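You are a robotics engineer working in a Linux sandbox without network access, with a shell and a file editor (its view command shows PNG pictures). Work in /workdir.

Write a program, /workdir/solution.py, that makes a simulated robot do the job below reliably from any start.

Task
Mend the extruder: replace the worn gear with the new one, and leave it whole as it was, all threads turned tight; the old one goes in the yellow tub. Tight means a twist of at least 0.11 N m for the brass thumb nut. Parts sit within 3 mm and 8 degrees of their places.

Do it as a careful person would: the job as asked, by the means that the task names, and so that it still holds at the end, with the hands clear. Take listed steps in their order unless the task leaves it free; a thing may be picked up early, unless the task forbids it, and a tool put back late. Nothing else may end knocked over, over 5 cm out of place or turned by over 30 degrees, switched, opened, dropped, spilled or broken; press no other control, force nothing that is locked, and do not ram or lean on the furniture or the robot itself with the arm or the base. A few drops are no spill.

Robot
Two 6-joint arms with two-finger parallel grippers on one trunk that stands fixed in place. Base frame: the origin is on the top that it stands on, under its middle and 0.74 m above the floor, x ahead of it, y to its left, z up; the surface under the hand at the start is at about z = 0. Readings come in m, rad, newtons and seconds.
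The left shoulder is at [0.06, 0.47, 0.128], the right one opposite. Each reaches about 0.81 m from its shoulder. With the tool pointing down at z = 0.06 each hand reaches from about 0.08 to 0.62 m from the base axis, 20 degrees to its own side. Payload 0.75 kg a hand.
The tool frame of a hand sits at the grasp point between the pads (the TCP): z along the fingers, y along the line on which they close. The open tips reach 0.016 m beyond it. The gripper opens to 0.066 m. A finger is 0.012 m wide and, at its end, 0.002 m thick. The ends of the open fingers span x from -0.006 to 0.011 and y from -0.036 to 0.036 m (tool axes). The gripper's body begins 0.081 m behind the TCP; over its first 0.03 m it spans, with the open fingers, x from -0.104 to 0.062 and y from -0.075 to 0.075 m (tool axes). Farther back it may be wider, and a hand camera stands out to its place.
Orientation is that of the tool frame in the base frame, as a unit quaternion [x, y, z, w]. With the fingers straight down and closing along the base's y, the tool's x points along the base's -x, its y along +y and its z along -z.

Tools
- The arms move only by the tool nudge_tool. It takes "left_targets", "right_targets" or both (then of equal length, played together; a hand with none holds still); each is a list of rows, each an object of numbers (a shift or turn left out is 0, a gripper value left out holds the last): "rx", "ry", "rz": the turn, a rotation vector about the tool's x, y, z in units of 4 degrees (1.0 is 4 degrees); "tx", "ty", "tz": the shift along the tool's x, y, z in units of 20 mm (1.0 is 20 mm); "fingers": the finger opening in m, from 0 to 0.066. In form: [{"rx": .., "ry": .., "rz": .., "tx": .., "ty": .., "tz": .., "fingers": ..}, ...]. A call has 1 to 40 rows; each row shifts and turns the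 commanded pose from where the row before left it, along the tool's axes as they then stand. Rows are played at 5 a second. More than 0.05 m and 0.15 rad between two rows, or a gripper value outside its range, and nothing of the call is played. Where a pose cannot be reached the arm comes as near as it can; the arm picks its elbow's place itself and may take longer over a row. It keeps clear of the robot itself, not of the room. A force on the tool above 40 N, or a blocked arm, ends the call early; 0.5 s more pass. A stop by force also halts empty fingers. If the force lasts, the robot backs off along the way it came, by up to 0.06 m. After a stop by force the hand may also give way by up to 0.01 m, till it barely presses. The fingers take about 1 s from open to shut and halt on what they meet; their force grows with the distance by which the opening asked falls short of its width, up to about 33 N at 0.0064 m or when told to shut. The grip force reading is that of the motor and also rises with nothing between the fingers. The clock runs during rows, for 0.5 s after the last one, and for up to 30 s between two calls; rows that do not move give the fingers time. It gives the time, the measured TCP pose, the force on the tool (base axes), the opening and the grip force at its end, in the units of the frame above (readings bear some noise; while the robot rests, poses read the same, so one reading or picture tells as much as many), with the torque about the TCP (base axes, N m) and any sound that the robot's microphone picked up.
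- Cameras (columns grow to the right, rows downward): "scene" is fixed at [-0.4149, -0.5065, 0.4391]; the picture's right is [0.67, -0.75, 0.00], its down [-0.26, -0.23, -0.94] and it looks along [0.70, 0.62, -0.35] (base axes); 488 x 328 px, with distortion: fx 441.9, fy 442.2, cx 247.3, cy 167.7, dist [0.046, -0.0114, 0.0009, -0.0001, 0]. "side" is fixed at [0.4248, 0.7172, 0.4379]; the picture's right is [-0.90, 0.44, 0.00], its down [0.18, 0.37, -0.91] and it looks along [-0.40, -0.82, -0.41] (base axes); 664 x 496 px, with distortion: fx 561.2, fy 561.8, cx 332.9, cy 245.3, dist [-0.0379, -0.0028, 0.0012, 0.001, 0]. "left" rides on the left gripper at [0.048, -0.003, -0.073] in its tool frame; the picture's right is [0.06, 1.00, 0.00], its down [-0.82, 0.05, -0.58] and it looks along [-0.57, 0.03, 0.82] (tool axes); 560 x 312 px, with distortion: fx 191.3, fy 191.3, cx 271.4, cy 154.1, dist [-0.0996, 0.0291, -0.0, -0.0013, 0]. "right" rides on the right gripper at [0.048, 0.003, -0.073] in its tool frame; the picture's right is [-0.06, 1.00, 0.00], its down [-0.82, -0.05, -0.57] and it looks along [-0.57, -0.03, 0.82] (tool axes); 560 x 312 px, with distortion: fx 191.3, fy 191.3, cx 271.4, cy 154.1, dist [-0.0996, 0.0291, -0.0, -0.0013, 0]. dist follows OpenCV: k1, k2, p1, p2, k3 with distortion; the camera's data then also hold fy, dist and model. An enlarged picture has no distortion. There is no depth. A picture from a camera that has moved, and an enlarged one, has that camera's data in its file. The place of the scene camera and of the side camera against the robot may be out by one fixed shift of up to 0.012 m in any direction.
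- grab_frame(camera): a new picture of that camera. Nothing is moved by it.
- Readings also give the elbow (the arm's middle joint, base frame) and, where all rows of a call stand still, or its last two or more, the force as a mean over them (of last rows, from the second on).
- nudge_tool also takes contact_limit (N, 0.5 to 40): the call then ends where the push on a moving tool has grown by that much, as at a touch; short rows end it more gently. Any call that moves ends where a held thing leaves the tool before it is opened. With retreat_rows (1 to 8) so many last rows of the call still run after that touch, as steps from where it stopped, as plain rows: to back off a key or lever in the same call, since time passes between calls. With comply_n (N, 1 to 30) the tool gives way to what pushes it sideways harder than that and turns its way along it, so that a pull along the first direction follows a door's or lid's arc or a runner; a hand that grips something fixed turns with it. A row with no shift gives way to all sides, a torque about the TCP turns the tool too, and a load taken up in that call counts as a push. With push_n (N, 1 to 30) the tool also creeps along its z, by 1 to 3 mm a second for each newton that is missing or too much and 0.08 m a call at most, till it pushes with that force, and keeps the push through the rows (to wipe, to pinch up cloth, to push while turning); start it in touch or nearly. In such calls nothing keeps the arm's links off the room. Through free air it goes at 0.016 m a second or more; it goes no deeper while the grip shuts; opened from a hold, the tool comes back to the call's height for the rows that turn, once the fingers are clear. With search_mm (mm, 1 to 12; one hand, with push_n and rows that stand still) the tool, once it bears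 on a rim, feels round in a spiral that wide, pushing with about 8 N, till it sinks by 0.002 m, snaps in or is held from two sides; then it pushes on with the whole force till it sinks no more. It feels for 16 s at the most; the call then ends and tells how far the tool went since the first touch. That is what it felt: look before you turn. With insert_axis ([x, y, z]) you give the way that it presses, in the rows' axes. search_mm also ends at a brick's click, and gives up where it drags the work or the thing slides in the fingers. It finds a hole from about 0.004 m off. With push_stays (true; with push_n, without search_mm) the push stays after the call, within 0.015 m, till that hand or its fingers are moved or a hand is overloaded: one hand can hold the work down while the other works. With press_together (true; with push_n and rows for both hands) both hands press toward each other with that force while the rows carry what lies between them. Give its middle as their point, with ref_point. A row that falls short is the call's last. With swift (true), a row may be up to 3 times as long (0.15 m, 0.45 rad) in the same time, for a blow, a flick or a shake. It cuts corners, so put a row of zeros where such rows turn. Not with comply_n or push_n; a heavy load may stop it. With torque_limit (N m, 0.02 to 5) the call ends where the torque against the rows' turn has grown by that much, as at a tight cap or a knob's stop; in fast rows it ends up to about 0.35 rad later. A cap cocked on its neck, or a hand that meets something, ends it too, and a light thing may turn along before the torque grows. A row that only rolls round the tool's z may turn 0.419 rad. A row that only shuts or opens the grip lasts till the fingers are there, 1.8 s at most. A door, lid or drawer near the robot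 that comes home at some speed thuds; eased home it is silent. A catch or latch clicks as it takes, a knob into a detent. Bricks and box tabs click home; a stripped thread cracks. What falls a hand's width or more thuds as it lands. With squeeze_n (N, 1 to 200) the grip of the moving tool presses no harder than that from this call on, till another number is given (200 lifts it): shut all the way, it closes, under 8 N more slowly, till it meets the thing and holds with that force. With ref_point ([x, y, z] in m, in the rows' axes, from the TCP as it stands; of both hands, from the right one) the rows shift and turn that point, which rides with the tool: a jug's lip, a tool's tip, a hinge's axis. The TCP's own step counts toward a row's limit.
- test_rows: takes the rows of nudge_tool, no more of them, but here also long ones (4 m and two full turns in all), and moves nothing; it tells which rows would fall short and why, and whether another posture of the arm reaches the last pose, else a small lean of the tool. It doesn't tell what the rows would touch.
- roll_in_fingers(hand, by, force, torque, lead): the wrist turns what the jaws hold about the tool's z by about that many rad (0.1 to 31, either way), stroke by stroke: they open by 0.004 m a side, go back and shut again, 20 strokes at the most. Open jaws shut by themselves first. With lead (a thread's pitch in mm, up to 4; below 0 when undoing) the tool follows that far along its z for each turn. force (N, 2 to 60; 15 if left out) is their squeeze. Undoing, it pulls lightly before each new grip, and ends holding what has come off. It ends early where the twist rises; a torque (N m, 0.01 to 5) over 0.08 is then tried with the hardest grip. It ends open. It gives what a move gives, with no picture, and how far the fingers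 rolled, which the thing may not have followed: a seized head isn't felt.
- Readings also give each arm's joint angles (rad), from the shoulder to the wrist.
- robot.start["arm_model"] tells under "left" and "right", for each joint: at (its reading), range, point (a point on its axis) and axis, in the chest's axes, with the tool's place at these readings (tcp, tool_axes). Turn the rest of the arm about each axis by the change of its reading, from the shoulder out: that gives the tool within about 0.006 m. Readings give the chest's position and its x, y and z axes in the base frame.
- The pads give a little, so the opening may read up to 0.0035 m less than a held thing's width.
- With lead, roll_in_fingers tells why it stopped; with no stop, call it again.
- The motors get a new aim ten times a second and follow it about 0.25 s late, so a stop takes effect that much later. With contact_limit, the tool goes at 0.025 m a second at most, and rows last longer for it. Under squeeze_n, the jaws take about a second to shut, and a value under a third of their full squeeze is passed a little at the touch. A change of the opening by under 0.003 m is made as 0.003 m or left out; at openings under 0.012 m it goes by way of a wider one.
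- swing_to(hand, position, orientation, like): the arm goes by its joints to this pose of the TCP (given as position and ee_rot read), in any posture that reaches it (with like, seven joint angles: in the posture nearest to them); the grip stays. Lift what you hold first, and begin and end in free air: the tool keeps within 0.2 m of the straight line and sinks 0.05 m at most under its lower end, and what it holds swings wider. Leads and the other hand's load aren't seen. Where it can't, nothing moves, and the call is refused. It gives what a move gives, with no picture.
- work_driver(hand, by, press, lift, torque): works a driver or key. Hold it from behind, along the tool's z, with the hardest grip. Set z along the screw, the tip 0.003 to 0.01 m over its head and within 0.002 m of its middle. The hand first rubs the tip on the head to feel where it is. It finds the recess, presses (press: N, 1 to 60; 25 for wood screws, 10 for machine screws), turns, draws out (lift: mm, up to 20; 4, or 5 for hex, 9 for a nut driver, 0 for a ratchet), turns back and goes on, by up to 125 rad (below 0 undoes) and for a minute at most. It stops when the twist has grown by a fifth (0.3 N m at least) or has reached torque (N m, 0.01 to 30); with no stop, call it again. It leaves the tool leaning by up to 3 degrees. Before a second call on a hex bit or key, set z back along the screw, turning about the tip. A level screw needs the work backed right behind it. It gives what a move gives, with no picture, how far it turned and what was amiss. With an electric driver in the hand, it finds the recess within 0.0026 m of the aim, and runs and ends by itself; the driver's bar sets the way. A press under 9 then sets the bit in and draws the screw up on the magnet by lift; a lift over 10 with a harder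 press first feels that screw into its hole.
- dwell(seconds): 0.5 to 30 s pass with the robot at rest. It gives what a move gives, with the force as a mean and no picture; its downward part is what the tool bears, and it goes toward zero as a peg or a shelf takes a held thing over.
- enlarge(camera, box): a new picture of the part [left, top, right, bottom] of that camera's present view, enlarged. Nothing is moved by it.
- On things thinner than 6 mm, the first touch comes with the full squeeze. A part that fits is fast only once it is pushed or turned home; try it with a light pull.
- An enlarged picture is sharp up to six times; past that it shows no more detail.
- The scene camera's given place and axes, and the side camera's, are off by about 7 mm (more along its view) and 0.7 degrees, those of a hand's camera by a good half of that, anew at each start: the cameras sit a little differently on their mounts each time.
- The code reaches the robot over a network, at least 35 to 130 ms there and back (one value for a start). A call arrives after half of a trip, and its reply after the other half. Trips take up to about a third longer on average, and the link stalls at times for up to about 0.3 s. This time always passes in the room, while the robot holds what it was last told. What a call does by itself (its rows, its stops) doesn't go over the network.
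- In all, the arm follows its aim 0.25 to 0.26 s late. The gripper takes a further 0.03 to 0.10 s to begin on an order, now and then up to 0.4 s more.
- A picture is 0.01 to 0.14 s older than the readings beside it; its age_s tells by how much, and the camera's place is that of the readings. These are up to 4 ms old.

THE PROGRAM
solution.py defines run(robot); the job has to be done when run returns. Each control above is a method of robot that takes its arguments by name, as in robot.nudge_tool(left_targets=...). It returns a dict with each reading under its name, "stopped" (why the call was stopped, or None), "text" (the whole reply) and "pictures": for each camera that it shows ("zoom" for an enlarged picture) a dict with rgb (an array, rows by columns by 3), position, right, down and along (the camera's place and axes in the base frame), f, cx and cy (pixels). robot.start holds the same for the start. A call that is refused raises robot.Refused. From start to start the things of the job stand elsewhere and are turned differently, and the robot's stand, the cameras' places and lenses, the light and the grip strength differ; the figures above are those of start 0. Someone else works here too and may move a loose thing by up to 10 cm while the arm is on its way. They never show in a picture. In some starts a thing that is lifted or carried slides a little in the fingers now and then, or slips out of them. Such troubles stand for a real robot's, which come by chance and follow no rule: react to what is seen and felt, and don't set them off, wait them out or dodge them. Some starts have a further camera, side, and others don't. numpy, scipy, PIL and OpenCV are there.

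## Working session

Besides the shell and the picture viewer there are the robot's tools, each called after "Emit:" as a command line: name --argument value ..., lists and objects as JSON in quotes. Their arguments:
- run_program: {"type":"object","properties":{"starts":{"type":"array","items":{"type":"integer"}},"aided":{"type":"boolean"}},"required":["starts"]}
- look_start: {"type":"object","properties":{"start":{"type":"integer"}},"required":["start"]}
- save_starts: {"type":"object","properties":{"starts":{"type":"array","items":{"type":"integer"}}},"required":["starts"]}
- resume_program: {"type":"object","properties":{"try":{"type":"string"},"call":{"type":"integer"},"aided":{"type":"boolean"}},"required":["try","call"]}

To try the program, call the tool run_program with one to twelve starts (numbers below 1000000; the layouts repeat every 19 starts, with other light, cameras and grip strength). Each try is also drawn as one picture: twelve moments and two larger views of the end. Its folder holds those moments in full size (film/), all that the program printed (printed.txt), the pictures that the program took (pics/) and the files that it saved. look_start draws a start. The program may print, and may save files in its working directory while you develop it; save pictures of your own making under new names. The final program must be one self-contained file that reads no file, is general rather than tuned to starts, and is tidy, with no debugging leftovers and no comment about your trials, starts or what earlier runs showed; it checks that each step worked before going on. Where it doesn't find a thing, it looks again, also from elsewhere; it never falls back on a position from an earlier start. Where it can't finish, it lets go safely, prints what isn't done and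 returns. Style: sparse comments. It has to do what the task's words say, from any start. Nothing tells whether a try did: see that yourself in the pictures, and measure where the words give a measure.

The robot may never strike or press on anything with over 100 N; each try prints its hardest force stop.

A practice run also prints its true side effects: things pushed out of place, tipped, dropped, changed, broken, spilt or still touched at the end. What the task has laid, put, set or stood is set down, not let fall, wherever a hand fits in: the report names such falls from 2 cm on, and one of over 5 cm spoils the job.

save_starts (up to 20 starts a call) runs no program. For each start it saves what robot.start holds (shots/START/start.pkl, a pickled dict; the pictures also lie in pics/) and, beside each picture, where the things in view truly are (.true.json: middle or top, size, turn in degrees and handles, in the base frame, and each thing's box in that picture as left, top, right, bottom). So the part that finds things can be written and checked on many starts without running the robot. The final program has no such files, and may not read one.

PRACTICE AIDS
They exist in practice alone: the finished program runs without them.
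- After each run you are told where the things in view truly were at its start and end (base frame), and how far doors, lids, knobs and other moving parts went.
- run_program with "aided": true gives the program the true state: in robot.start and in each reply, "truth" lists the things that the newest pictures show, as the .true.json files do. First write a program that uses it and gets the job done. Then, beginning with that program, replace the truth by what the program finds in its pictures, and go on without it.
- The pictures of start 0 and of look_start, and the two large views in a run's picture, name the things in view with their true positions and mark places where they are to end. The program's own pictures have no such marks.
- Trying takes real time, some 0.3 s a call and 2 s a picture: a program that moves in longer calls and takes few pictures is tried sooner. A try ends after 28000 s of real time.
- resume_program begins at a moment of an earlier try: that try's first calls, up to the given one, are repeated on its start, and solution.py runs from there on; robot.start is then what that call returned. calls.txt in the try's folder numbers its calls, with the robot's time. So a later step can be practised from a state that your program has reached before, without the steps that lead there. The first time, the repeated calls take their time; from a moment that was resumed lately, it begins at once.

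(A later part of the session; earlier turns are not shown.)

Emit:
run_program --starts '[97,98,99,100,101,102]' --aided true

```text
start 97: the program ran to its end; ended at 1670 s after 941 calls; force stops 0; side effects: none; picture: runs/034_start97/film.png
truly, at the start (base frame, m): extruder motor middle [0.245, -0.084, 0.053], turned -124.0 degrees; idler lever middle [0.23, -0.093, 0.06], turned -124.0 degrees; aluminium spacer middle [0.24, -0.063, 0.06], turned -124.0 degrees; heat sink middle [0.245, -0.084, 0.076], turned -124.0 degrees; cooling fan middle [0.245, -0.084, 0.087], turned -124.0 degrees; fan guard middle [0.245, -0.084, 0.095], turned -124.0 degrees; new gear middle [0.241, 0.195, 0.012], turned -128.0 degrees; brass thumb nut middle [0.24, -0.063, 0.104], turned -124.0 degrees; brass thumb nut middle [0.249, -0.106, 0.104], turned -124.0 degrees; worn gear middle [0.245, -0.084, 0.06], turned -124.0 degrees; yellow tub top [0.238, -0.277, 0.004], turned -107.0 degrees; extruder leaflet middle [0.453, -0.076, 0.133], turned -90.0 degrees; yellow tub middle [0.238, -0.277, 0.015], turned -107.0 degrees; spare part dish middle [0.241, 0.195, 0.006], turned -128.0 degrees; teal t-shirt middle [0.357, -0.602, 0.048], its own corners (two of the hem, then the upper outer ends) [[0.263, -0.611, 0.007], [0.368, -0.583, 0.006], [0.277, -0.731, 0.016], [0.288, -0.543, 0.005]], the middle of its top edge [0.468, -0.635, 0.009], 12% lying open; wash basket middle [0.365, -0.625, 0.043], turned -90.0 degrees
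truly, at the end (base frame, m): extruder motor middle [0.245, -0.084, 0.053], turned -124.0 degrees; idler lever middle [0.231, -0.093, 0.06], turned -126.0 degrees; aluminium spacer middle [0.24, -0.063, 0.06], turned -123.0 degrees; heat sink middle [0.245, -0.084, 0.076], turned -124.0 degrees; cooling fan middle [0.244, -0.084, 0.087], turned -34.0 degrees; fan guard middle [0.245, -0.084, 0.095], turned 57.0 degrees; new gear middle [0.241, 0.195, 0.012], turned -128.0 degrees; brass thumb nut middle [0.166, -0.025, 0.007], turned -99.0 degrees; brass thumb nut middle [0.15, -0.146, 0.007], turned -134.0 degrees; worn gear middle [0.245, -0.084, 0.06], turned -123.0 degrees; yellow tub top [0.238, -0.277, 0.004], turned -107.0 degrees; yellow tub middle [0.238, -0.277, 0.015], turned -107.0 degrees; spare part dish middle [0.241, 0.195, 0.006], turned -128.0 degrees; teal t-shirt middle [0.357, -0.602, 0.048], its own corners (two of the hem, then the upper outer ends) [[0.263, -0.611, 0.007], [0.368, -0.583, 0.006], [0.277, -0.731, 0.016], [0.288, -0.543, 0.005]], the middle of its top edge [0.468, -0.635, 0.009], 12% lying open; wash basket middle [0.365, -0.625, 0.043], turned -90.0 degrees; extruder leaflet middle [0.453, -0.076, 0.133], turned -90.0 degrees
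1 y56.2 t0.2) d [-0.25  0.13 -0.57  0.04 -0.21 -0.2 ]
1664 c938   p322 guard ok sh 0.99 n 161 (239.1 -89.4 91.9 y56.4 t0.2) d [ 0.02  0.17  0.08 -0.04 -0.07  0.27]
1664 c938   -> True
1670 c941 END
                                                                                                                                                                                                                                                                                                                                                                                                                                                                                                                                                                                                                                                                                                                                                                                                                                                                                                                                    
                     TROUBLE inj low
DROP guard p47-49 true [ 14. -11. 95.] t0 found [ 14. -12. 95.] t2
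TROUBLE the guard can't be picked up
DROP guard p52-54 true [14. -7. 95.] t0 found [15. -8. 95.] t2
TROUBLE inj 24
DROP fan p62-78 true [ 44. -135. 5.] t180 found [ 45. -128. 22.] t34 BACK
TROUBLE the fan can't be picked up
DROP fan p80-81 true [ 44. -135. 5.] t180 found [ 43. -140. 1.] t6 BACK
DROP fan p90-91 true [169. -91. 5.] t0 found [168. -93. 4.] t2
TROUBLE the fan has slipped out of the fingers
DROP fan p96-97 true [ 91. -85. 5.] t0 found [ 90. -87. 5.] t1
TROUBLE inj low
DROP heat p105-121 true [-24. 85. 6.] t0 found [-22. 85. 5.] t0
TROUBLE the heat sink has slipped out of the fingers
DROP heat p134-135 true [142. -55. 6.] t0 found [142. -58. 7.] t0
TROUBLE inj 10
DROP heat p139-155 true [-79. 54. 13.] t22 found [-76. 54. 13.] t22
TURN heat 180 aside -8
TROUBLE inj 35
DROP fan p174-263 true [ 202. -140. 5.] t180 found [ 202. -135. 17.] t16 BACK
TROUBLE the fan can't be picked up
DROP fan p266-267 true [ 202. -140. 5.] t180 found [ 203. -144. 6.] t1 BACK
DROP fan p276-277 true [171. -89. 5.] t0 found [170. -91. 4.] t3
TURN fan 0 aside -8
TROUBLE inj 39
DROP guard p291-301 true [ 89. -52. 13.] t157 found [ 88. -54. 15.] t23
TROUBLE the guard has slipped out of the fingers
DROP guard p305-306 true [-109. -53. 3.] t180 found [-110. -56. -1.] t6
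TURN guard 0 aside -8
END

start 98: the program ran to its end; ended at 1746 s after 962 calls; force stops 1, the hardest at 40 N; side effects: none; picture: runs/034_start98/film.png
truly, at the start (base frame, m): extruder motor middle [0.287, -0.065, 0.053], turned -71.0 degrees; idler lever middle [0.285, -0.082, 0.06], turned -71.0 degrees; aluminium spacer middle [0.268, -0.055, 0.06], turned -71.0 degrees; heat sink middle [0.287, -0.065, 0.076], turned -71.0 degrees; cooling fan middle [0.287, -0.065, 0.087], turned -71.0 degrees; fan guard middle [0.287, -0.065, 0.095], turned -71.0 degrees; new gear middle [0.246, 0.238, 0.012], turned -81.0 degrees; brass thumb nut middle [0.268, -0.055, 0.104], turned -71.0 degrees; brass thumb nut middle [0.307, -0.075, 0.104], turned -71.0 degrees; worn gear middle [0.287, -0.065, 0.06], turned -71.0 degrees; yellow tub top [0.334, -0.257, 0.004], turned -96.0 degrees; extruder leaflet middle [0.506, 0.058, 0.133], turned -84.0 degrees; spare part dish middle [0.246, 0.238, 0.006], turned -81.0 degrees; yellow tub middle [0.334, -0.257, 0.015], turned -96.0 degrees
truly, at the end (base frame, m): extruder motor middle [0.288, -0.065, 0.053], turned -71.0 degrees; idler lever middle [0.286, -0.082, 0.06], turned -72.0 degrees; aluminium spacer middle [0.268, -0.055, 0.06], turned -71.0 degrees; heat sink middle [0.288, -0.065, 0.076], turned 109.0 degrees; cooling fan middle [0.288, -0.065, 0.087], turned 18.0 degrees; fan guard middle [0.288, -0.065, 0.095], turned 108.0 degrees; new gear middle [0.246, 0.238, 0.012], turned -81.0 degrees; brass thumb nut middle [0.186, -0.129, 0.007], turned -83.0 degrees; brass thumb nut middle [0.232, 0.023, 0.007], turned -79.0 degrees; worn gear middle [0.288, -0.065, 0.06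], turned -75.0 degrees; yellow tub top [0.334, -0.257, 0.004], turned -96.0 degrees; spare part dish middle [0.246, 0.238, 0.006], turned -81.0 degrees; yellow tub middle [0.334, -0.257, 0.015], turned -96.0 degrees; teal t-shirt middle [0.409, -0.551, 0.048], its own corners (two of the hem, then the upper outer ends) [[0.315, -0.558, 0.007], [0.419, -0.532, 0.006], [0.327, -0.679, 0.016], [0.34, -0.49, 0.005]], the middle of its top edge [0.519, -0.584, 0.009], 12% lying open; wash basket middle [0.417, -0.574, 0.043], turned -91.0 degrees
y-71.5 t0.4) d [ 0.29  0.21 -1.59  0.29  0.31 -0.3 ]
1740 c959   p331 guard ok sh 0.82 n 133 (291.2 -59.2 91.6 y-71.7 t0.1) d [-0.61 -0.19  0.1  -0.24 -0.23 -0.21]
1740 c959   -> True
1746 c962 END
                                                                                                                                                                                                                                                                                                                                                                                                                                                                                                                                                                                                                                                                                                                                                                                                                                                                                                                                    
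                                                                                                                                 TROUBLE inj 43
DROP guard p47-159 true [ -51. -185. 3.] t180 found [ -49. -191. -2.] t6
TROUBLE inj 39
DROP fan p172-182 true [ -15. -138. 10.] t11 found [ -15. -138. 11.] t19
TROUBLE inj low
DROP heat p190-205 true [-109. 103. 6.] t180 found [-106. 98. 7.] t2 BACK
TROUBLE the right hand has met something
DROP heat p213-214 true [335. 142. 6.] t180 found [338. 141. 8.] t1 BACK
TROUBLE the heat sink has slipped out of the fingers
DROP heat p217-218 true [335. 130. 6.] t180 found [337. 130. 9.] t1 BACK
TROUBLE the heat sink has slipped out of the fingers
DROP heat p221-222 true [334. 130. 6.] t180 found [336. 131. 8.] t1 BACK
DROP heat p231-232 true [ 128. -139. 6.] t0 found [ 128. -140. 9.] t0
TROUBLE inj low
DROP heat p241-257 true [-46. 30. 28.] t21 found [-44. 26. 26.] t21
TURN heat 0 aside -131
TROUBLE inj 28
DROP fan p281-291 true [76. 6. 14.] t161 found [76. 7. 15.] t19 BACK
DROP fan p300-301 true [ 93. -159. 5.] t0 found [ 92. -160. 6.] t3
TURN fan 0 aside 49
TROUBLE the guard has slipped out of the fingers
DROP guard p315-316 true [ -40. -125. 3.] t180 found [ -40. -125. 7.] t0
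TURN guard 0 aside -131
TROUBLE the guard has slipped out of the fingers
DROP guard p320-321 true [ -75. -122. 3.] t0 found [ -78. -122. 1.] t6
TURN guard 0 aside 49
END

start 99: the program ran to its end; ended at 844 s after 531 calls; force stops 7, the hardest at 41 N; side effects: shirt basket is still touched; picture: runs/034_start99/film.png
truly, at the start (base frame, m): extruder motor middle [0.214, -0.04, 0.053], turned -102.0 degrees; idler lever middle [0.203, -0.053, 0.06], turned -102.0 degrees; aluminium spacer middle [0.202, -0.021, 0.06], turned -102.0 degrees; heat sink middle [0.214, -0.04, 0.076], turned -102.0 degrees; cooling fan middle [0.214, -0.04, 0.087], turned -102.0 degrees; fan guard middle [0.214, -0.04, 0.095], turned -102.0 degrees; new gear middle [0.289, 0.274, 0.012], turned -80.0 degrees; brass thumb nut middle [0.202, -0.021, 0.104], turned -102.0 degrees; brass thumb nut middle [0.226, -0.058, 0.104], turned -102.0 degrees; worn gear middle [0.214, -0.04, 0.06], turned -102.0 degrees; yellow tub top [0.245, -0.247, 0.004], turned -95.0 degrees; yellow tub middle [0.245, -0.247, 0.015], turned -95.0 degrees; extruder leaflet middle [0.49, -0.031, 0.133], turned -88.0 degrees; spare part dish middle [0.289, 0.274, 0.006], turned -80.0 degrees; teal t-shirt middle [0.407, -0.552, 0.048], its own corners (two of the hem, then the upper outer ends) [[0.313, -0.561, 0.007], [0.417, -0.534, 0.006], [0.326, -0.682, 0.016], [0.338, -0.493, 0.005]], the middle of its top edge [0.517, -0.585, 0.009], 12% lying open
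truly, at the end (base frame, m): extruder motor middle [0.213, -0.04, 0.053], turned -101.0 degrees; idler lever middle [0.203, -0.054, 0.06], turned -102.0 degrees; aluminium spacer middle [0.201, -0.022, 0.06], turned -101.0 degrees; heat sink middle [0.213, -0.04, 0.076], turned -101.0 degrees; cooling fan middle [0.357, -0.344, 0.005], turned -96.0 degrees; fan guard middle [0.123, 0.065, 0.003], turned -67.0 degrees; new gear middle [0.289, 0.274, 0.012], turned -80.0 degrees; brass thumb nut middle [0.169, 0.063, 0.007], turned -118.0 degrees; brass thumb nut middle [0.119, -0.116, 0.007], turned -111.0 degrees; worn gear middle [0.213, -0.04, 0.06], turned -101.0 degrees; yellow tub top [0.245, -0.247, 0.004], turned -95.0 degrees; yellow tub middle [0.245, -0.247, 0.015], turned -95.0 degrees; teal t-shirt middle [0.382, -0.551, 0.048], its own corners (two of the hem, then the upper outer ends) [[0.289, -0.568, 0.007], [0.391, -0.532, 0.006], [0.314, -0.687, 0.016], [0.308, -0.498, 0.005]], the middle of its top edge [0.495, -0.574, 0.009], 12% lying open; wash basket middle [0.387, -0.574, 0.043], turned -84.0 degrees; spare part dish middle [0.289, 0.274, 0.006], turned -80.0 degrees; extruder leaflet middle [0.49, -0.031, 0.133], turned -88.0 degrees
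1568, in send
    r = _rr(self, rows, **o)
  File "solution.py", line 667, in send
    raise Trouble(f"the {self.side} hand has met something")
<run_path>.Trouble: the right hand has met something

                                                                                                                                                                                                                                                                                                                                                                                                                                                                                                                                                                                                                                                                                                                                                                                                                                                                                                                                    
                                                                                                                                                                                                                                                                                                                                                                                                          TROUBLE inj 8
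DROP guard p47-64 true [-12. -96. 3.] t0 found [-11. -99. -2.] t3
TROUBLE the guard can't be picked up
DROP guard p67-68 true [-12. -96. 3.] t0 found [-12. -97. 3.] t7
TROUBLE inj 20
DROP fan p76-86 true [144. -39. 5.] t180 found [146. -38. 21.] t36 BACK
TROUBLE the fan can't be picked up
DROP fan p88-89 true [144. -39. 5.] t180 found [142. -39. 0.] t4 BACK
TROUBLE the right hand has met something
DROP fan p97-98 true [271. 199. 5.] t180 found [264. 205. 4.] t5 BACK
TROUBLE the right hand has met something
DROP fan p106-107 true [269. 199. 5.] t180 found [264. 205. 4.] t5 BACK
TROUBLE the right hand has met something
DROP fan p115-116 true [271. 199. 5.] t180 found [265. 205. 4.] t6 BACK
TROUBLE the right hand has met something
DROP fan p124-125 true [271. 199. 5.] t180 found [265. 204. 4.] t6 BACK
TROUBLE the right hand has met something
DROP fan p133-134 true [272. 200. 5.] t180 found [265. 204. 3.] t6 BACK
TROUBLE the right hand has met something
right hand has met something

start 100: the program ran to its end; ended at 2137 s after 941 calls; force stops 1, the hardest at 48 N; side effects: none; picture: runs/034_start100/film.png
truly, at the start (base frame, m): extruder motor middle [0.25, -0.054, 0.053], turned -102.0 degrees; idler lever middle [0.239, -0.067, 0.06], turned -102.0 degrees; aluminium spacer middle [0.238, -0.035, 0.06], turned -102.0 degrees; heat sink middle [0.25, -0.054, 0.076], turned -102.0 degrees; cooling fan middle [0.25, -0.054, 0.087], turned -102.0 degrees; fan guard middle [0.25, -0.054, 0.095], turned -102.0 degrees; new gear middle [0.128, 0.19, 0.012], turned -123.0 degrees; brass thumb nut middle [0.238, -0.035, 0.104], turned -102.0 degrees; brass thumb nut middle [0.262, -0.072, 0.104], turned -102.0 degrees; worn gear middle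 [0.25, -0.054, 0.06], turned -102.0 degrees; yellow tub top [0.225, -0.266, 0.004], turned -111.0 degrees; extruder leaflet middle [0.43, 0.005, 0.133], turned -90.0 degrees; yellow tub middle [0.225, -0.266, 0.015], turned -111.0 degrees; spare part dish middle [0.128, 0.19, 0.006], turned -123.0 degrees; teal t-shirt middle [0.307, -0.552, 0.048], its own corners (two of the hem, then the upper outer ends) [[0.213, -0.561, 0.007], [0.317, -0.534, 0.006], [0.226, -0.682, 0.016], [0.238, -0.493, 0.005]], the middle of its top edge [0.417, -0.585, 0.009], 12% lying open; wash basket middle [0.315, -0.575, 0.043], turned -90.0 degrees
truly, at the end (base frame, m): extruder motor middle [0.249, -0.054, 0.053], turned -102.0 degrees; idler lever middle [0.239, -0.068, 0.06], turned -100.0 degrees; aluminium spacer middle [0.237, -0.035, 0.06], turned -102.0 degrees; heat sink middle [0.249, -0.054, 0.076], turned 77.0 degrees; cooling fan middle [0.249, -0.054, 0.087], turned 168.0 degrees; fan guard middle [0.25, -0.054, 0.095], turned -102.0 degrees; new gear middle [0.128, 0.19, 0.012], turned -123.0 degrees; brass thumb nut middle [0.227, 0.047, 0.007], turned -118.0 degrees; brass thumb nut middle [0.11, -0.076, 0.007], turned -93.0 degrees; worn gear middle [0.249, -0.054, 0.06], turned -101.0 degrees; yellow tub top [0.225, -0.266, 0.004], turned -111.0 degrees; yellow tub middle [0.225, -0.266, 0.015], turned -111.0 degrees; teal t-shirt middle [0.307, -0.552, 0.048], its own corners (two of the hem, then the upper outer ends) [[0.213, -0.561, 0.007], [0.317, -0.534, 0.006], [0.226, -0.682, 0.016], [0.238, -0.493, 0.005]], the middle of its top edge [0.417, -0.585, 0.009], 12% lying open; wash basket middle [0.315, -0.575, 0.043], turned -90.0 degrees; spare part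 dish middle [0.128, 0.19, 0.006], turned -123.0 degrees
4 y78.4 t0.5) d [-0.08  0.44 -1.61  0.49 -0.    0.05]
2131 c938   p385 guard ok sh 0.99 n 160 (244.2 -55.9 91.9 y78.4 t0.7) d [-0.21  0.16  0.21  0.24 -0.12  0.07]
2131 c938   -> True
2137 c941 END
                                                                                                                                                                                                                                                                                                                                                                                                                                                                                                                                                                                                                                                                                                                                                                                                                                                                                                                                    
                                                                                                                                                                                                                                                                          TROUBLE inj low
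DROP guard p47-49 true [ 10. -14. 95.] t0 found [ 11. -15. 95.] t1
TROUBLE inj 16
DROP fan p57-130 true [-168. 21. 5.] t180 found [-167. 19. 2.] t1 BACK
DROP fan p139-140 true [-340. -48. 5.] t0 found [-345. -42. 6.] t0
TROUBLE inj 22
DROP heat p153-168 true [ -90. -150. 6.] t0 found [ -90. -151. 5.] t1
TROUBLE inj 71
DROP heat p177-178 true [-21. -75. 6.] t0 found [-23. -76. 5.] t1
TURN heat 0 aside 12
TROUBLE inj 28
DROP fan p197-224 true [22. 75. 13.] t21 found [21. 75. 13.] t42
TROUBLE the fan can't be picked up
DROP fan p226-243 true [22. 75. 13.] t21 found [22. 76. 9.] t40
TROUBLE the fan can't be picked up
DROP fan p246-263 true [22. 75. 13.] t22 found [21. 76. 8.] t40
TROUBLE the right hand has met something
DROP fan p264-282 true [22. 75. 13.] t22 found [21. 75. 12.] t39
TROUBLE the fan can't be picked up
DROP fan p284-302 true [22. 75. 13.] t22 found [21. 77. 9.] t40
TROUBLE the fan can't be picked up
DROP fan p304-344 true [22. 75. 13.] t22 found [22. 76. 10.] t39
TURN fan 0 aside 12
TROUBLE inj low
DROP guard p363-365 true [-10. 13. 95.] t0 found [-11. 12. 93.] t8
TURN guard 0 aside 12
END

start 101: the program ran to its end; ended at 1152 s after 679 calls; force stops 0; side effects: none; picture: runs/034_start101/film.png
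truly, at the start (base frame, m): extruder motor middle [0.211, 0.017, 0.053], turned -101.0 degrees; idler lever middle [0.2, 0.004, 0.06], turned -101.0 degrees; aluminium spacer middle [0.199, 0.036, 0.06], turned -101.0 degrees; heat sink middle [0.211, 0.017, 0.076], turned -101.0 degrees; cooling fan middle [0.211, 0.017, 0.087], turned -101.0 degrees; fan guard middle [0.211, 0.017, 0.095], turned -101.0 degrees; new gear middle [0.162, 0.193, 0.012], turned -73.0 degrees; brass thumb nut middle [0.199, 0.036, 0.104], turned -101.0 degrees; brass thumb nut middle [0.223, -0.001, 0.104], turned -101.0 degrees; worn gear middle [0.211, 0.017, 0.06], turned -101.0 degrees; yellow tub top [0.203, -0.288, 0.004], turned -64.0 degrees; extruder leaflet middle [0.446, -0.059, 0.133], turned -96.0 degrees; yellow tub middle [0.203, -0.288, 0.015], turned -64.0 degrees; spare part dish middle [0.162, 0.193, 0.006], turned -73.0 degrees; teal t-shirt middle [0.357, -0.552, 0.048], its own corners (two of the hem, then the upper outer ends) [[0.263, -0.561, 0.007], [0.367, -0.534, 0.006], [0.276, -0.682, 0.016], [0.288, -0.493, 0.005]], the middle of its top edge [0.467, -0.585, 0.009], 12% lying open
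truly, at the end (base frame, m): extruder motor middle [0.21, 0.018, 0.053], turned -102.0 degrees; idler lever middle [0.2, 0.008, 0.06], turned -111.0 degrees; aluminium spacer middle [0.198, 0.037, 0.06], turned -102.0 degrees; heat sink middle [0.21, 0.018, 0.076], turned -102.0 degrees; cooling fan middle [0.21, 0.018, 0.087], turned 78.0 degrees; fan guard middle [0.21, 0.018, 0.095], turned -102.0 degrees; new gear middle [0.162, 0.193, 0.012], turned -73.0 degrees; brass thumb nut middle [0.254, 0.128, 0.007], turned -105.0 degrees; brass thumb nut middle [0.124, -0.069, 0.007], turned -70.0 degrees; worn gear middle [0.21, 0.018, 0.06], turned -102.0 degrees; yellow tub top [0.203, -0.288, 0.004], turned -64.0 degrees; yellow tub middle [0.203, -0.288, 0.015], turned -64.0 degrees; teal t-shirt middle [0.357, -0.552, 0.048], its own corners (two of the hem, then the upper outer ends) [[0.263, -0.561, 0.007], [0.367, -0.534, 0.006], [0.276, -0.682, 0.016], [0.288, -0.493, 0.005]], the middle of its top edge [0.467, -0.585, 0.009], 12% lying open; spare part dish middle [0.162, 0.193, 0.006], turned -73.0 degrees; wash basket middle [0.365, -0.575, 0.043], turned -90.0 degrees
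.3 y77.7 t0.1) d [ 0.2  -0.01 -1.03  0.03 -0.1   0.23]
1146 c676   p202 guard ok sh 0.99 n 161 (203.2 12.4 91.7 y77.6 t0.4) d [-0.1  -0.16  0.03  0.01 -0.24 -0.08]
1146 c676   -> True
1152 c679 END
                                                                                                                                                                                                                                                                                                                                                                                                                                                                                                                                                                                                                                                                                                                                                                                                                                                                                                                                    
                                                                                                                                                                                                                                                                                                                                                                                                                                                                                                                                                                                                                                                                                                                                                                                                                                                                                     TROUBLE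 inj low
DROP guard p50-52 true [ 7. -5. 95.] t0 found [ 6. -4. 95.] t1
TROUBLE inj 25
DROP fan p60-70 true [19. 96. 5.] t0 found [19. 98. 5.] t0
TROUBLE inj 17
DROP heat p88-98 true [-88. 62. 6.] t0 found [-87. 64. 7.] t1
TROUBLE inj 11
DROP heat p112-150 true [ 152. -126. 6.] t0 found [ 150. -121. 11.] t0
TURN heat 0 aside 3
TROUBLE inj 63
DROP fan p170-171 true [-10. 68. 12.] t17 found [-8. 69. 12.] t16
TURN fan 0 aside -28
TROUBLE inj low
DROP guard p190-192 true [-12. 11. 95.] t0 found [-12. 11. 96.] t1
TURN guard 0 aside -25
END

start 102: the program ran to its end; ended at 1534 s after 538 calls; force stops 0; side effects: none; picture: runs/034_start102/film.png
truly, at the start (base frame, m): extruder motor middle [0.206, 0.009, 0.053], turned -80.0 degrees; idler lever middle [0.201, -0.007, 0.06], turned -80.0 degrees; aluminium spacer middle [0.188, 0.022, 0.06], turned -80.0 degrees; heat sink middle [0.206, 0.009, 0.076], turned -80.0 degrees; cooling fan middle [0.206, 0.009, 0.087], turned -80.0 degrees; fan guard middle [0.206, 0.009, 0.095], turned -80.0 degrees; new gear middle [0.219, 0.229, 0.012], turned -123.0 degrees; brass thumb nut middle [0.188, 0.022, 0.104], turned -80.0 degrees; brass thumb nut middle [0.224, -0.003, 0.104], turned -80.0 degrees; worn gear middle [0.206, 0.009, 0.06], turned -80.0 degrees; yellow tub top [0.24, -0.193, 0.004], turned -87.0 degrees; extruder leaflet middle [0.5, -0.042, 0.133], turned -87.0 degrees; yellow tub middle [0.24, -0.193, 0.015], turned -87.0 degrees; spare part dish middle [0.219, 0.229, 0.006], turned -123.0 degrees; teal t-shirt middle [0.407, -0.502, 0.048], its own corners (two of the hem, then the upper outer ends) [[0.313, -0.51, 0.007], [0.418, -0.483, 0.006], [0.327, -0.631, 0.016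], [0.338, -0.443, 0.005]], the middle of its top edge [0.518, -0.535, 0.009], 12% lying open
truly, at the end (base frame, m): extruder motor middle [0.206, 0.009, 0.053], turned -80.0 degrees; idler lever middle [0.201, -0.007, 0.06], turned -80.0 degrees; aluminium spacer middle [0.187, 0.022, 0.06], turned -80.0 degrees; heat sink middle [0.213, 0.044, 0.04], turned -18.0 degrees; cooling fan middle [0.178, 0.116, 0.005], turned -41.0 degrees; fan guard middle [0.308, -0.009, 0.003], turned -62.0 degrees; new gear middle [0.219, 0.229, 0.012], turned -123.0 degrees; brass thumb nut middle [0.117, 0.087, 0.007], turned -107.0 degrees; brass thumb nut middle [0.238, 0.115, 0.007], turned -93.0 degrees; worn gear middle [0.205, 0.009, 0.06], turned -82.0 degrees; yellow tub top [0.24, -0.193, 0.004], turned -87.0 degrees; yellow tub middle [0.24, -0.193, 0.015], turned -87.0 degrees; spare part dish middle [0.219, 0.229, 0.006], turned -123.0 degrees; teal t-shirt middle [0.407, -0.502, 0.048], its own corners (two of the hem, then the upper outer ends) [[0.313, -0.51, 0.007], [0.418, -0.483, 0.006], [0.327, -0.631, 0.016], [0.338, -0.443, 0.005]], the middle of its top edge [0.518, -0.535, 0.009], 12% lying open; extruder leaflet middle [0.5, -0.042, 0.133], turned -87.0 degrees; wash basket middle [0.415, -0.525, 0.043], turned -90.0 degrees
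, line 1512, in g
    r = f(self, *a, **k)
  File "solution.py", line 1352, in recover
    raise Lost(f"the {part.name} is nowhere to be seen")
<run_path>.Lost: the heat sink is nowhere to be seen

                                                                                                                                                                                                                                                                                                                                                                                                                                                                                                                                                                                                                                                                                                                                                                                                                                                                                                                                    
                                                                                                                                                                                                                                                                                                                                                                                                                                                                                                                                                                                                                                                                                                                                                                                                                                        TROUBLE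 inj 70
DROP guard p47-48 true [14. 79. 3.] t0 found [17. 80. 1.] t4
TROUBLE the guard can't be picked up
DROP guard p50-51 true [14. 79. 3.] t0 found [14. 78. 3.] t0
TROUBLE the guard can't be picked up
DROP guard p54-55 true [14. 79. 3.] t0 found [15. 81. 3.] t1
TROUBLE the guard can't be picked up
DROP guard p57-58 true [14. 79. 3.] t0 found [14. 79. 3.] t1
TROUBLE inj 10
DROP fan p71-73 true [10. -2. 99.] t40 found [11. -1. 99.] t40
TROUBLE inj low
TROUBLE the heat sink is nowhere to be seen
DROP heat p81-229 true [-33. 13. 40.] t63 found LOST
heat sink is nowhere to be seen
```

```bash
cd /workdir && cp dev/clean_030.py solution.py; grep -n "turn_over" -A32 runs/034_start99/printed.txt | cut -c1-200 | head -75; grep -n "turn_over" -A14 runs/034_start98/printed.txt | cut -c1-200 | head -18
```

```text
234: 466 c280 turn_over R
235- 466 c280  spot_for fan [R] (41.0, -49.0)
236- 466 c280   -> (355.0 -345.0 0.0 y-6.4 t0.0)
237- 466 c280  set_down R (355.0 -345.0 0.0 y-6.4 t0.0)
238- 476 c284   p093 fan FAIL sh 0.48 n 26 (355.8 -343.0 123.5 y-96.3 t3.2) d [-1.96  1.49 -7.6   3.19  0.52  0.15]
239- 480 c286     at (-267.9 -206.1 3.8 y-175.4 t0.5) F [-1.3 -1.  17.1]
240- 480 c286   release R
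241- 482 c287    -> in stand (-268.2 -206.0 3.7 y-175.3 t0.6) F [-3.9 -3.  -0.3]
242- 482 c287   lower (355.0 -345.0 0.0 y-96.5 t0.0) -> (356.9 -345.1 2.3 y-96.4 t0.4) true [271. 199.   5.] t180
243- 483 c289   p094 fan ok sh 1.00 n 64 (356.1 -344.3 2.2 y-96.2 t0.2) d [-0.35 -1.03 -0.19 -0.21  0.02  0.23]
244- 483 c289  pick_up R fan (10.8 0.0 15.4 y-0.0 t139.0)
245- 491 c294   p095 fan ok sh 1.00 n 64 (355.4 -343.5 2.2 y-6.1 t2.3) d [-0.8   0.81  0.02  0.21 -2.25  0.16]
246- 493 c296   p096 fan ok sh 1.00 n 64 (355.5 -344.0 2.6 y-6.0 t0.0) d [ 0.25 -0.52  0.36  0.04  0.01  0.05]
247- 501 c302   STOPPED right stopped in row 1 (right hand): the force on the tool passed its limit at 40 N (the readings are from after the stop); the commanded pose is now the measured one F [-1.   
248- 502 c303   TROUBLE the right hand has met something
249- 502 c303 recover R fan
250- 508 c309  p098 examine (353.5 -342.0 5.0 y80.0 t0.0) True 0.64 (357.6 -341.0 -0.3 y82.7 t5.4) | 1.00 (357.6 -341.0 -0.3 y82.7 t5.4)
251- 508 c309 DROP fan p97-98 true [271. 199.   5.] t180 found [264. 205.   4.] t5 BACK
252- 508 c309 grasp_for fan R
253- 508 c309  -> right aside -32 lean -0 room [21.93 13.  ]
254- 508 c309 pick_up R fan (3.0 0.0 18.5 y-0.0 t180.0)
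255- 520 c313  p099 fan ok sh 1.00 n 64 (355.6 -344.2 2.5 y-6.1 t0.6) d [-1.32 -3.56  2.66  3.16  3.99  1.26]
256- 522 c315  p100 fan ok sh 1.00 n 64 (356.1 -344.6 3.0 y-6.1 t0.7) d [ 0.45 -0.39  0.5  -0.06 -0.14 -0.07]
257- 525 c317  settle 2 True [ 0.66  0.43  0.66 -0.02  0.4   0.26] sag [  0. -13.  -9.   1.   0.   0.] fr [ 5. 11. 13.  5.  4.  5.] q [ 0.41  0.12  2.13 -0.04  0.91  0.53]
258- 529 c320  descend 3 [ 0.91 -0.38  0.16]
259- 529 c320  grip R fan (356.1 -344.6 3.0 y-6.1 t0.7)
260- 531 c321   -> True w 41.4 F [-0.6  0.9 -0.4] held (1.0 0.0 18.4 y-0.2 t179.6)
261- 532 c323  p101 fan ok sh 1.00 n 46 (355.4 -344.1 34.6 y-6.3 t1.0) d [-0.65 -0.05 -0.1   0.35  0.21 -0.27]
262: 532 c323 turn_over R
263- 532 c323  spot_for fan [R] (41.0, -49.0)
264- 532 c323   -> (355.0 -345.0 0.0 y-6.4 t0.0)
265- 532 c323  set_down R (355.0 -345.0 0.0 y-6.4 t0.0)
266- 536 c325   p102 fan FAIL sh 0.49 n 26 (358.5 -343.8 124.2 y-6.8 t1.3) d [ 2.34  1.87 -7.71 -0.85 -0.88 -0.26]
267- 540 c327     at (-266.7 -204.5 4.1 y-85.8 t0.2) F [-1.7  0.  21.7]
268- 540 c327   release R
269- 542 c328    -> in stand (-267.1 -203.4 3.8 y-85.8 t0.4) F [-1.6 -1.5 -1.5]
270- 542 c328   lower (355.0 -345.0 0.0 y-6.5 t0.0) -> (354.6 -343.4 2.4 y-6.9 t0.0) true [269. 199.   5.] t180
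271- 543 c330   p103 fan ok sh 1.00 n 64 (355.8 -342.8 2.3 y-6.8 t0.1) d [-0.02  0.47 -0.48  0.09  0.02  0.1 ]
272- 543 c330  pick_up R fan (10.8 0.0 15.4 y-0.0 t139.0)
273- 551 c335   p104 fan ok sh 0.98 n 63 (355.2 -342.0 2.6 y-6.7 t1.7) d [-0.62  0.72  0.32  0.14 -1.67  0.03]
274- 553 c337   p105 fan ok sh 1.00 n 64 (355.1 -342.5 2.4 y-6.6 t0.1) d [-0.04 -0.48 -0.18  0.02  0.09  0.12]
275- 562 c343   STOPPED right stopped in row 4 (right hand): the force on the tool passed its limit at 40 N (the readings are from after the stop); the commanded pose is now the measured one F [-0.5  
276- 563 c344   TROUBLE the right hand has met something
277- 563 c344 recover R fan
278- 569 c350  p107 examine (353.1 -340.5 5.0 y80.0 t0.0) True 0.65 (356.8 -340.9 -0.6 y82.0 t6.0) | 1.00 (356.8 -340.9 -0.6 y82.1 t5.5)
279- 569 c350 DROP fan p106-107 true [269. 199.   5.] t180 found [264. 205.   4.] t5 BACK
280- 569 c350 grasp_for fan R
281- 569 c350  -> right aside -32 lean -0 room [21.36 13.  ]
282- 569 c350 pick_up R fan (3.0 0.0 18.5 y-0.0 t180.0)
283- 582 c354  p108 fan ok sh 1.00 n 64 (355.3 -342.7 2.4 y-6.6 t0.8) d [-1.   -2.21  3.    3.6   3.66  1.39]
284- 584 c356  p109 fan ok sh 1.00 n 64 (355.7 -343.3 2.9 y-6.8 t0.7) d [ 0.39 -0.52  0.46 -0.3   0.02 -0.21]
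285- 590 c360  settle 4 True [ 0.17  0.53  0.4   0.07 -0.01  0.18] sag [ -1. -12. -11.   1.   2.  -3.] fr [ 5. 11. 13.  5.  5.  7.] q [ 0.42  0.12  2.13 -0.05  0.9   0.55]
286- 594 c363  descend 3 [ 0.21  0.   -0.31]
287- 594 c363  grip R fan (355.7 -343.3 2.9 y-6.8 t0.7)
288- 595 c364   -> True w 41.4 F [-0.6  1.1 -0.2] held (2.0 0.0 18.6 y0.2 t179.6)
289- 597 c366  p110 fan FAIL sh 0.48 n 26 (358.4 -340.5 27.5 y-7.1 t2.0) d [ 2.    1.76 -7.83 -1.29 -0.92 -0.34]
290: 597 c366 turn_over R
291- 597 c366  spot_for fan [R] (41.0, -49.0)
292- 597 c366   -> (355.0 -345.0 0.0 y-6.4 t0.0)
293- 597 c366  set_down R (355.0 -345.0 0.0 y-6.4 t0.0)
294- 601 c368   p111 fan FAIL sh 0.50 n 27 (359.2 -343.9 124.6 y-6.6 t1.4) d [ 2.02  1.8  -7.9  -0.88 -0.77 -0.26]
295- 605 c370     at (-268.9 -204.5 4.3 y-85.3 t0.5) F [-1.7 -2.2 20. ]
296- 605 c370   release R
297- 606 c371    -> in stand (-269.3 -204.0 4.3 y-85.2 t0.7) F [-0.4 -0.9 -2.6]
298- 606 c371   lower (355.0 -345.0 0.0 y-6.3 t0.0) -> (354.8 -345.8 2.9 y-6.2 t0.2) true [271. 199.   5.] t180
299- 608 c373   p112 fan ok sh 1.00 n 64 (355.6 -344.8 2.7 y-6.2 t0.1) d [ 0.22  0.69 -0.18  0.12  0.08  0.11]
300- 608 c373  pick_up R fan (10.8 0.0 15.4 y-0.0 t139.0)
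301- 616 c378   p113 fan ok sh 1.00 n 64 (355.1 -344.1 2.2 y-6.0 t2.3) d [-0.6   0.58 -0.53  0.27 -2.32  0.2 ]
302- 618 c380   p114 fan ok sh 1.00 n 64 (355.4 -344.7 2.3 y-6.1 t0.2) d [ 0.31 -0.54  0.13  0.14  0.05 -0.08]
303- 627 c386   STOPPED right stopped in row 4 (right hand): the force on the tool passed its limit at 40 N (the readings are from after the stop); the commanded pose is now the measured one F [-1.  -
304- 627 c387   TROUBLE the right hand has met something
305- 627 c387 recover R fan
306- 633 c393  p116 examine (353.4 -342.7 5.0 y-0.0 t0.0) True 0.64 (357.0 -341.7 -0.5 y-7.4 t6.3) | 1.00 (357.0 -341.7 -0.5 y-7.4 t6.3)
307- 633 c393 DROP fan p115-116 true [271. 199.   5.] t180 found [265. 205.   4.] t6 BACK
308- 633 c393 grasp_for fan R
367: 942 c484 turn_over R
368- 942 c484  spot_for heat sink [R] (41.0, -49.0)
369- 942 c484   -> (535.0 -330.0 0.0 y-74.3 t0.0)
370- 942 c484  set_down R (535.0 -330.0 0.0 y-74.3 t0.0)
371- 956 c488   p209 heat sink FAIL sh 0.15 n 14 (531.1 -337.2 126.8 y-164.6 t0.6) d [ 4.18  3.15 -7.56  0.12  0.17 -0.15]
372- 960 c490     at (335.2 143.5 -0.1 y-92.8 t0.4) F [-4.1 -2.2  5.9]
373- 960 c490   release R
374- 962 c491    -> in stand (335.2 143.9 -0.2 y-92.8 t0.4) F [ 1.4  0.6 -1.3]
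375- 962 c491   lower (535.0 -330.0 0.0 y-164.5 t0.0) -> (535.3 -330.4 -0.9 y-164.2 t0.1) true [335. 142.   6.] t180
376- 963 c493   p210 heat sink ok sh 0.75 n 78 (535.0 -331.6 -0.9 y-164.1 t0.5) d [ 0.29  1.05 -0.06 -0.51 -0.04  0.06]
377- 963 c493  pick_up R heat sink (10.8 0.0 14.9 y-0.0 t139.0)
378- 972 c498   p211 heat sink ok sh 0.90 n 94 (534.2 -334.6 -0.7 y-73.3 t0.4) d [ 2.67 -1.53  0.22  0.08 -0.43  0.8 ]
379- 974 c500   p212 heat sink ok sh 0.77 n 80 (534.9 -333.8 -1.0 y-73.3 t0.4) d [-0.6   0.85 -0.35  0.08  0.41  0.03]
380- 990 c511   STOPPED right stopped in row 4 (right hand): the force on the tool passed its limit at 40 N (the readings are from after the stop); the commanded pose is now the measured one F [-5.5  
381- 991 c512   TROUBLE the right hand has met something
--
423:1106 c581 turn_over R
424-1106 c581  spot_for heat sink [R] (41.0, -49.0)
```

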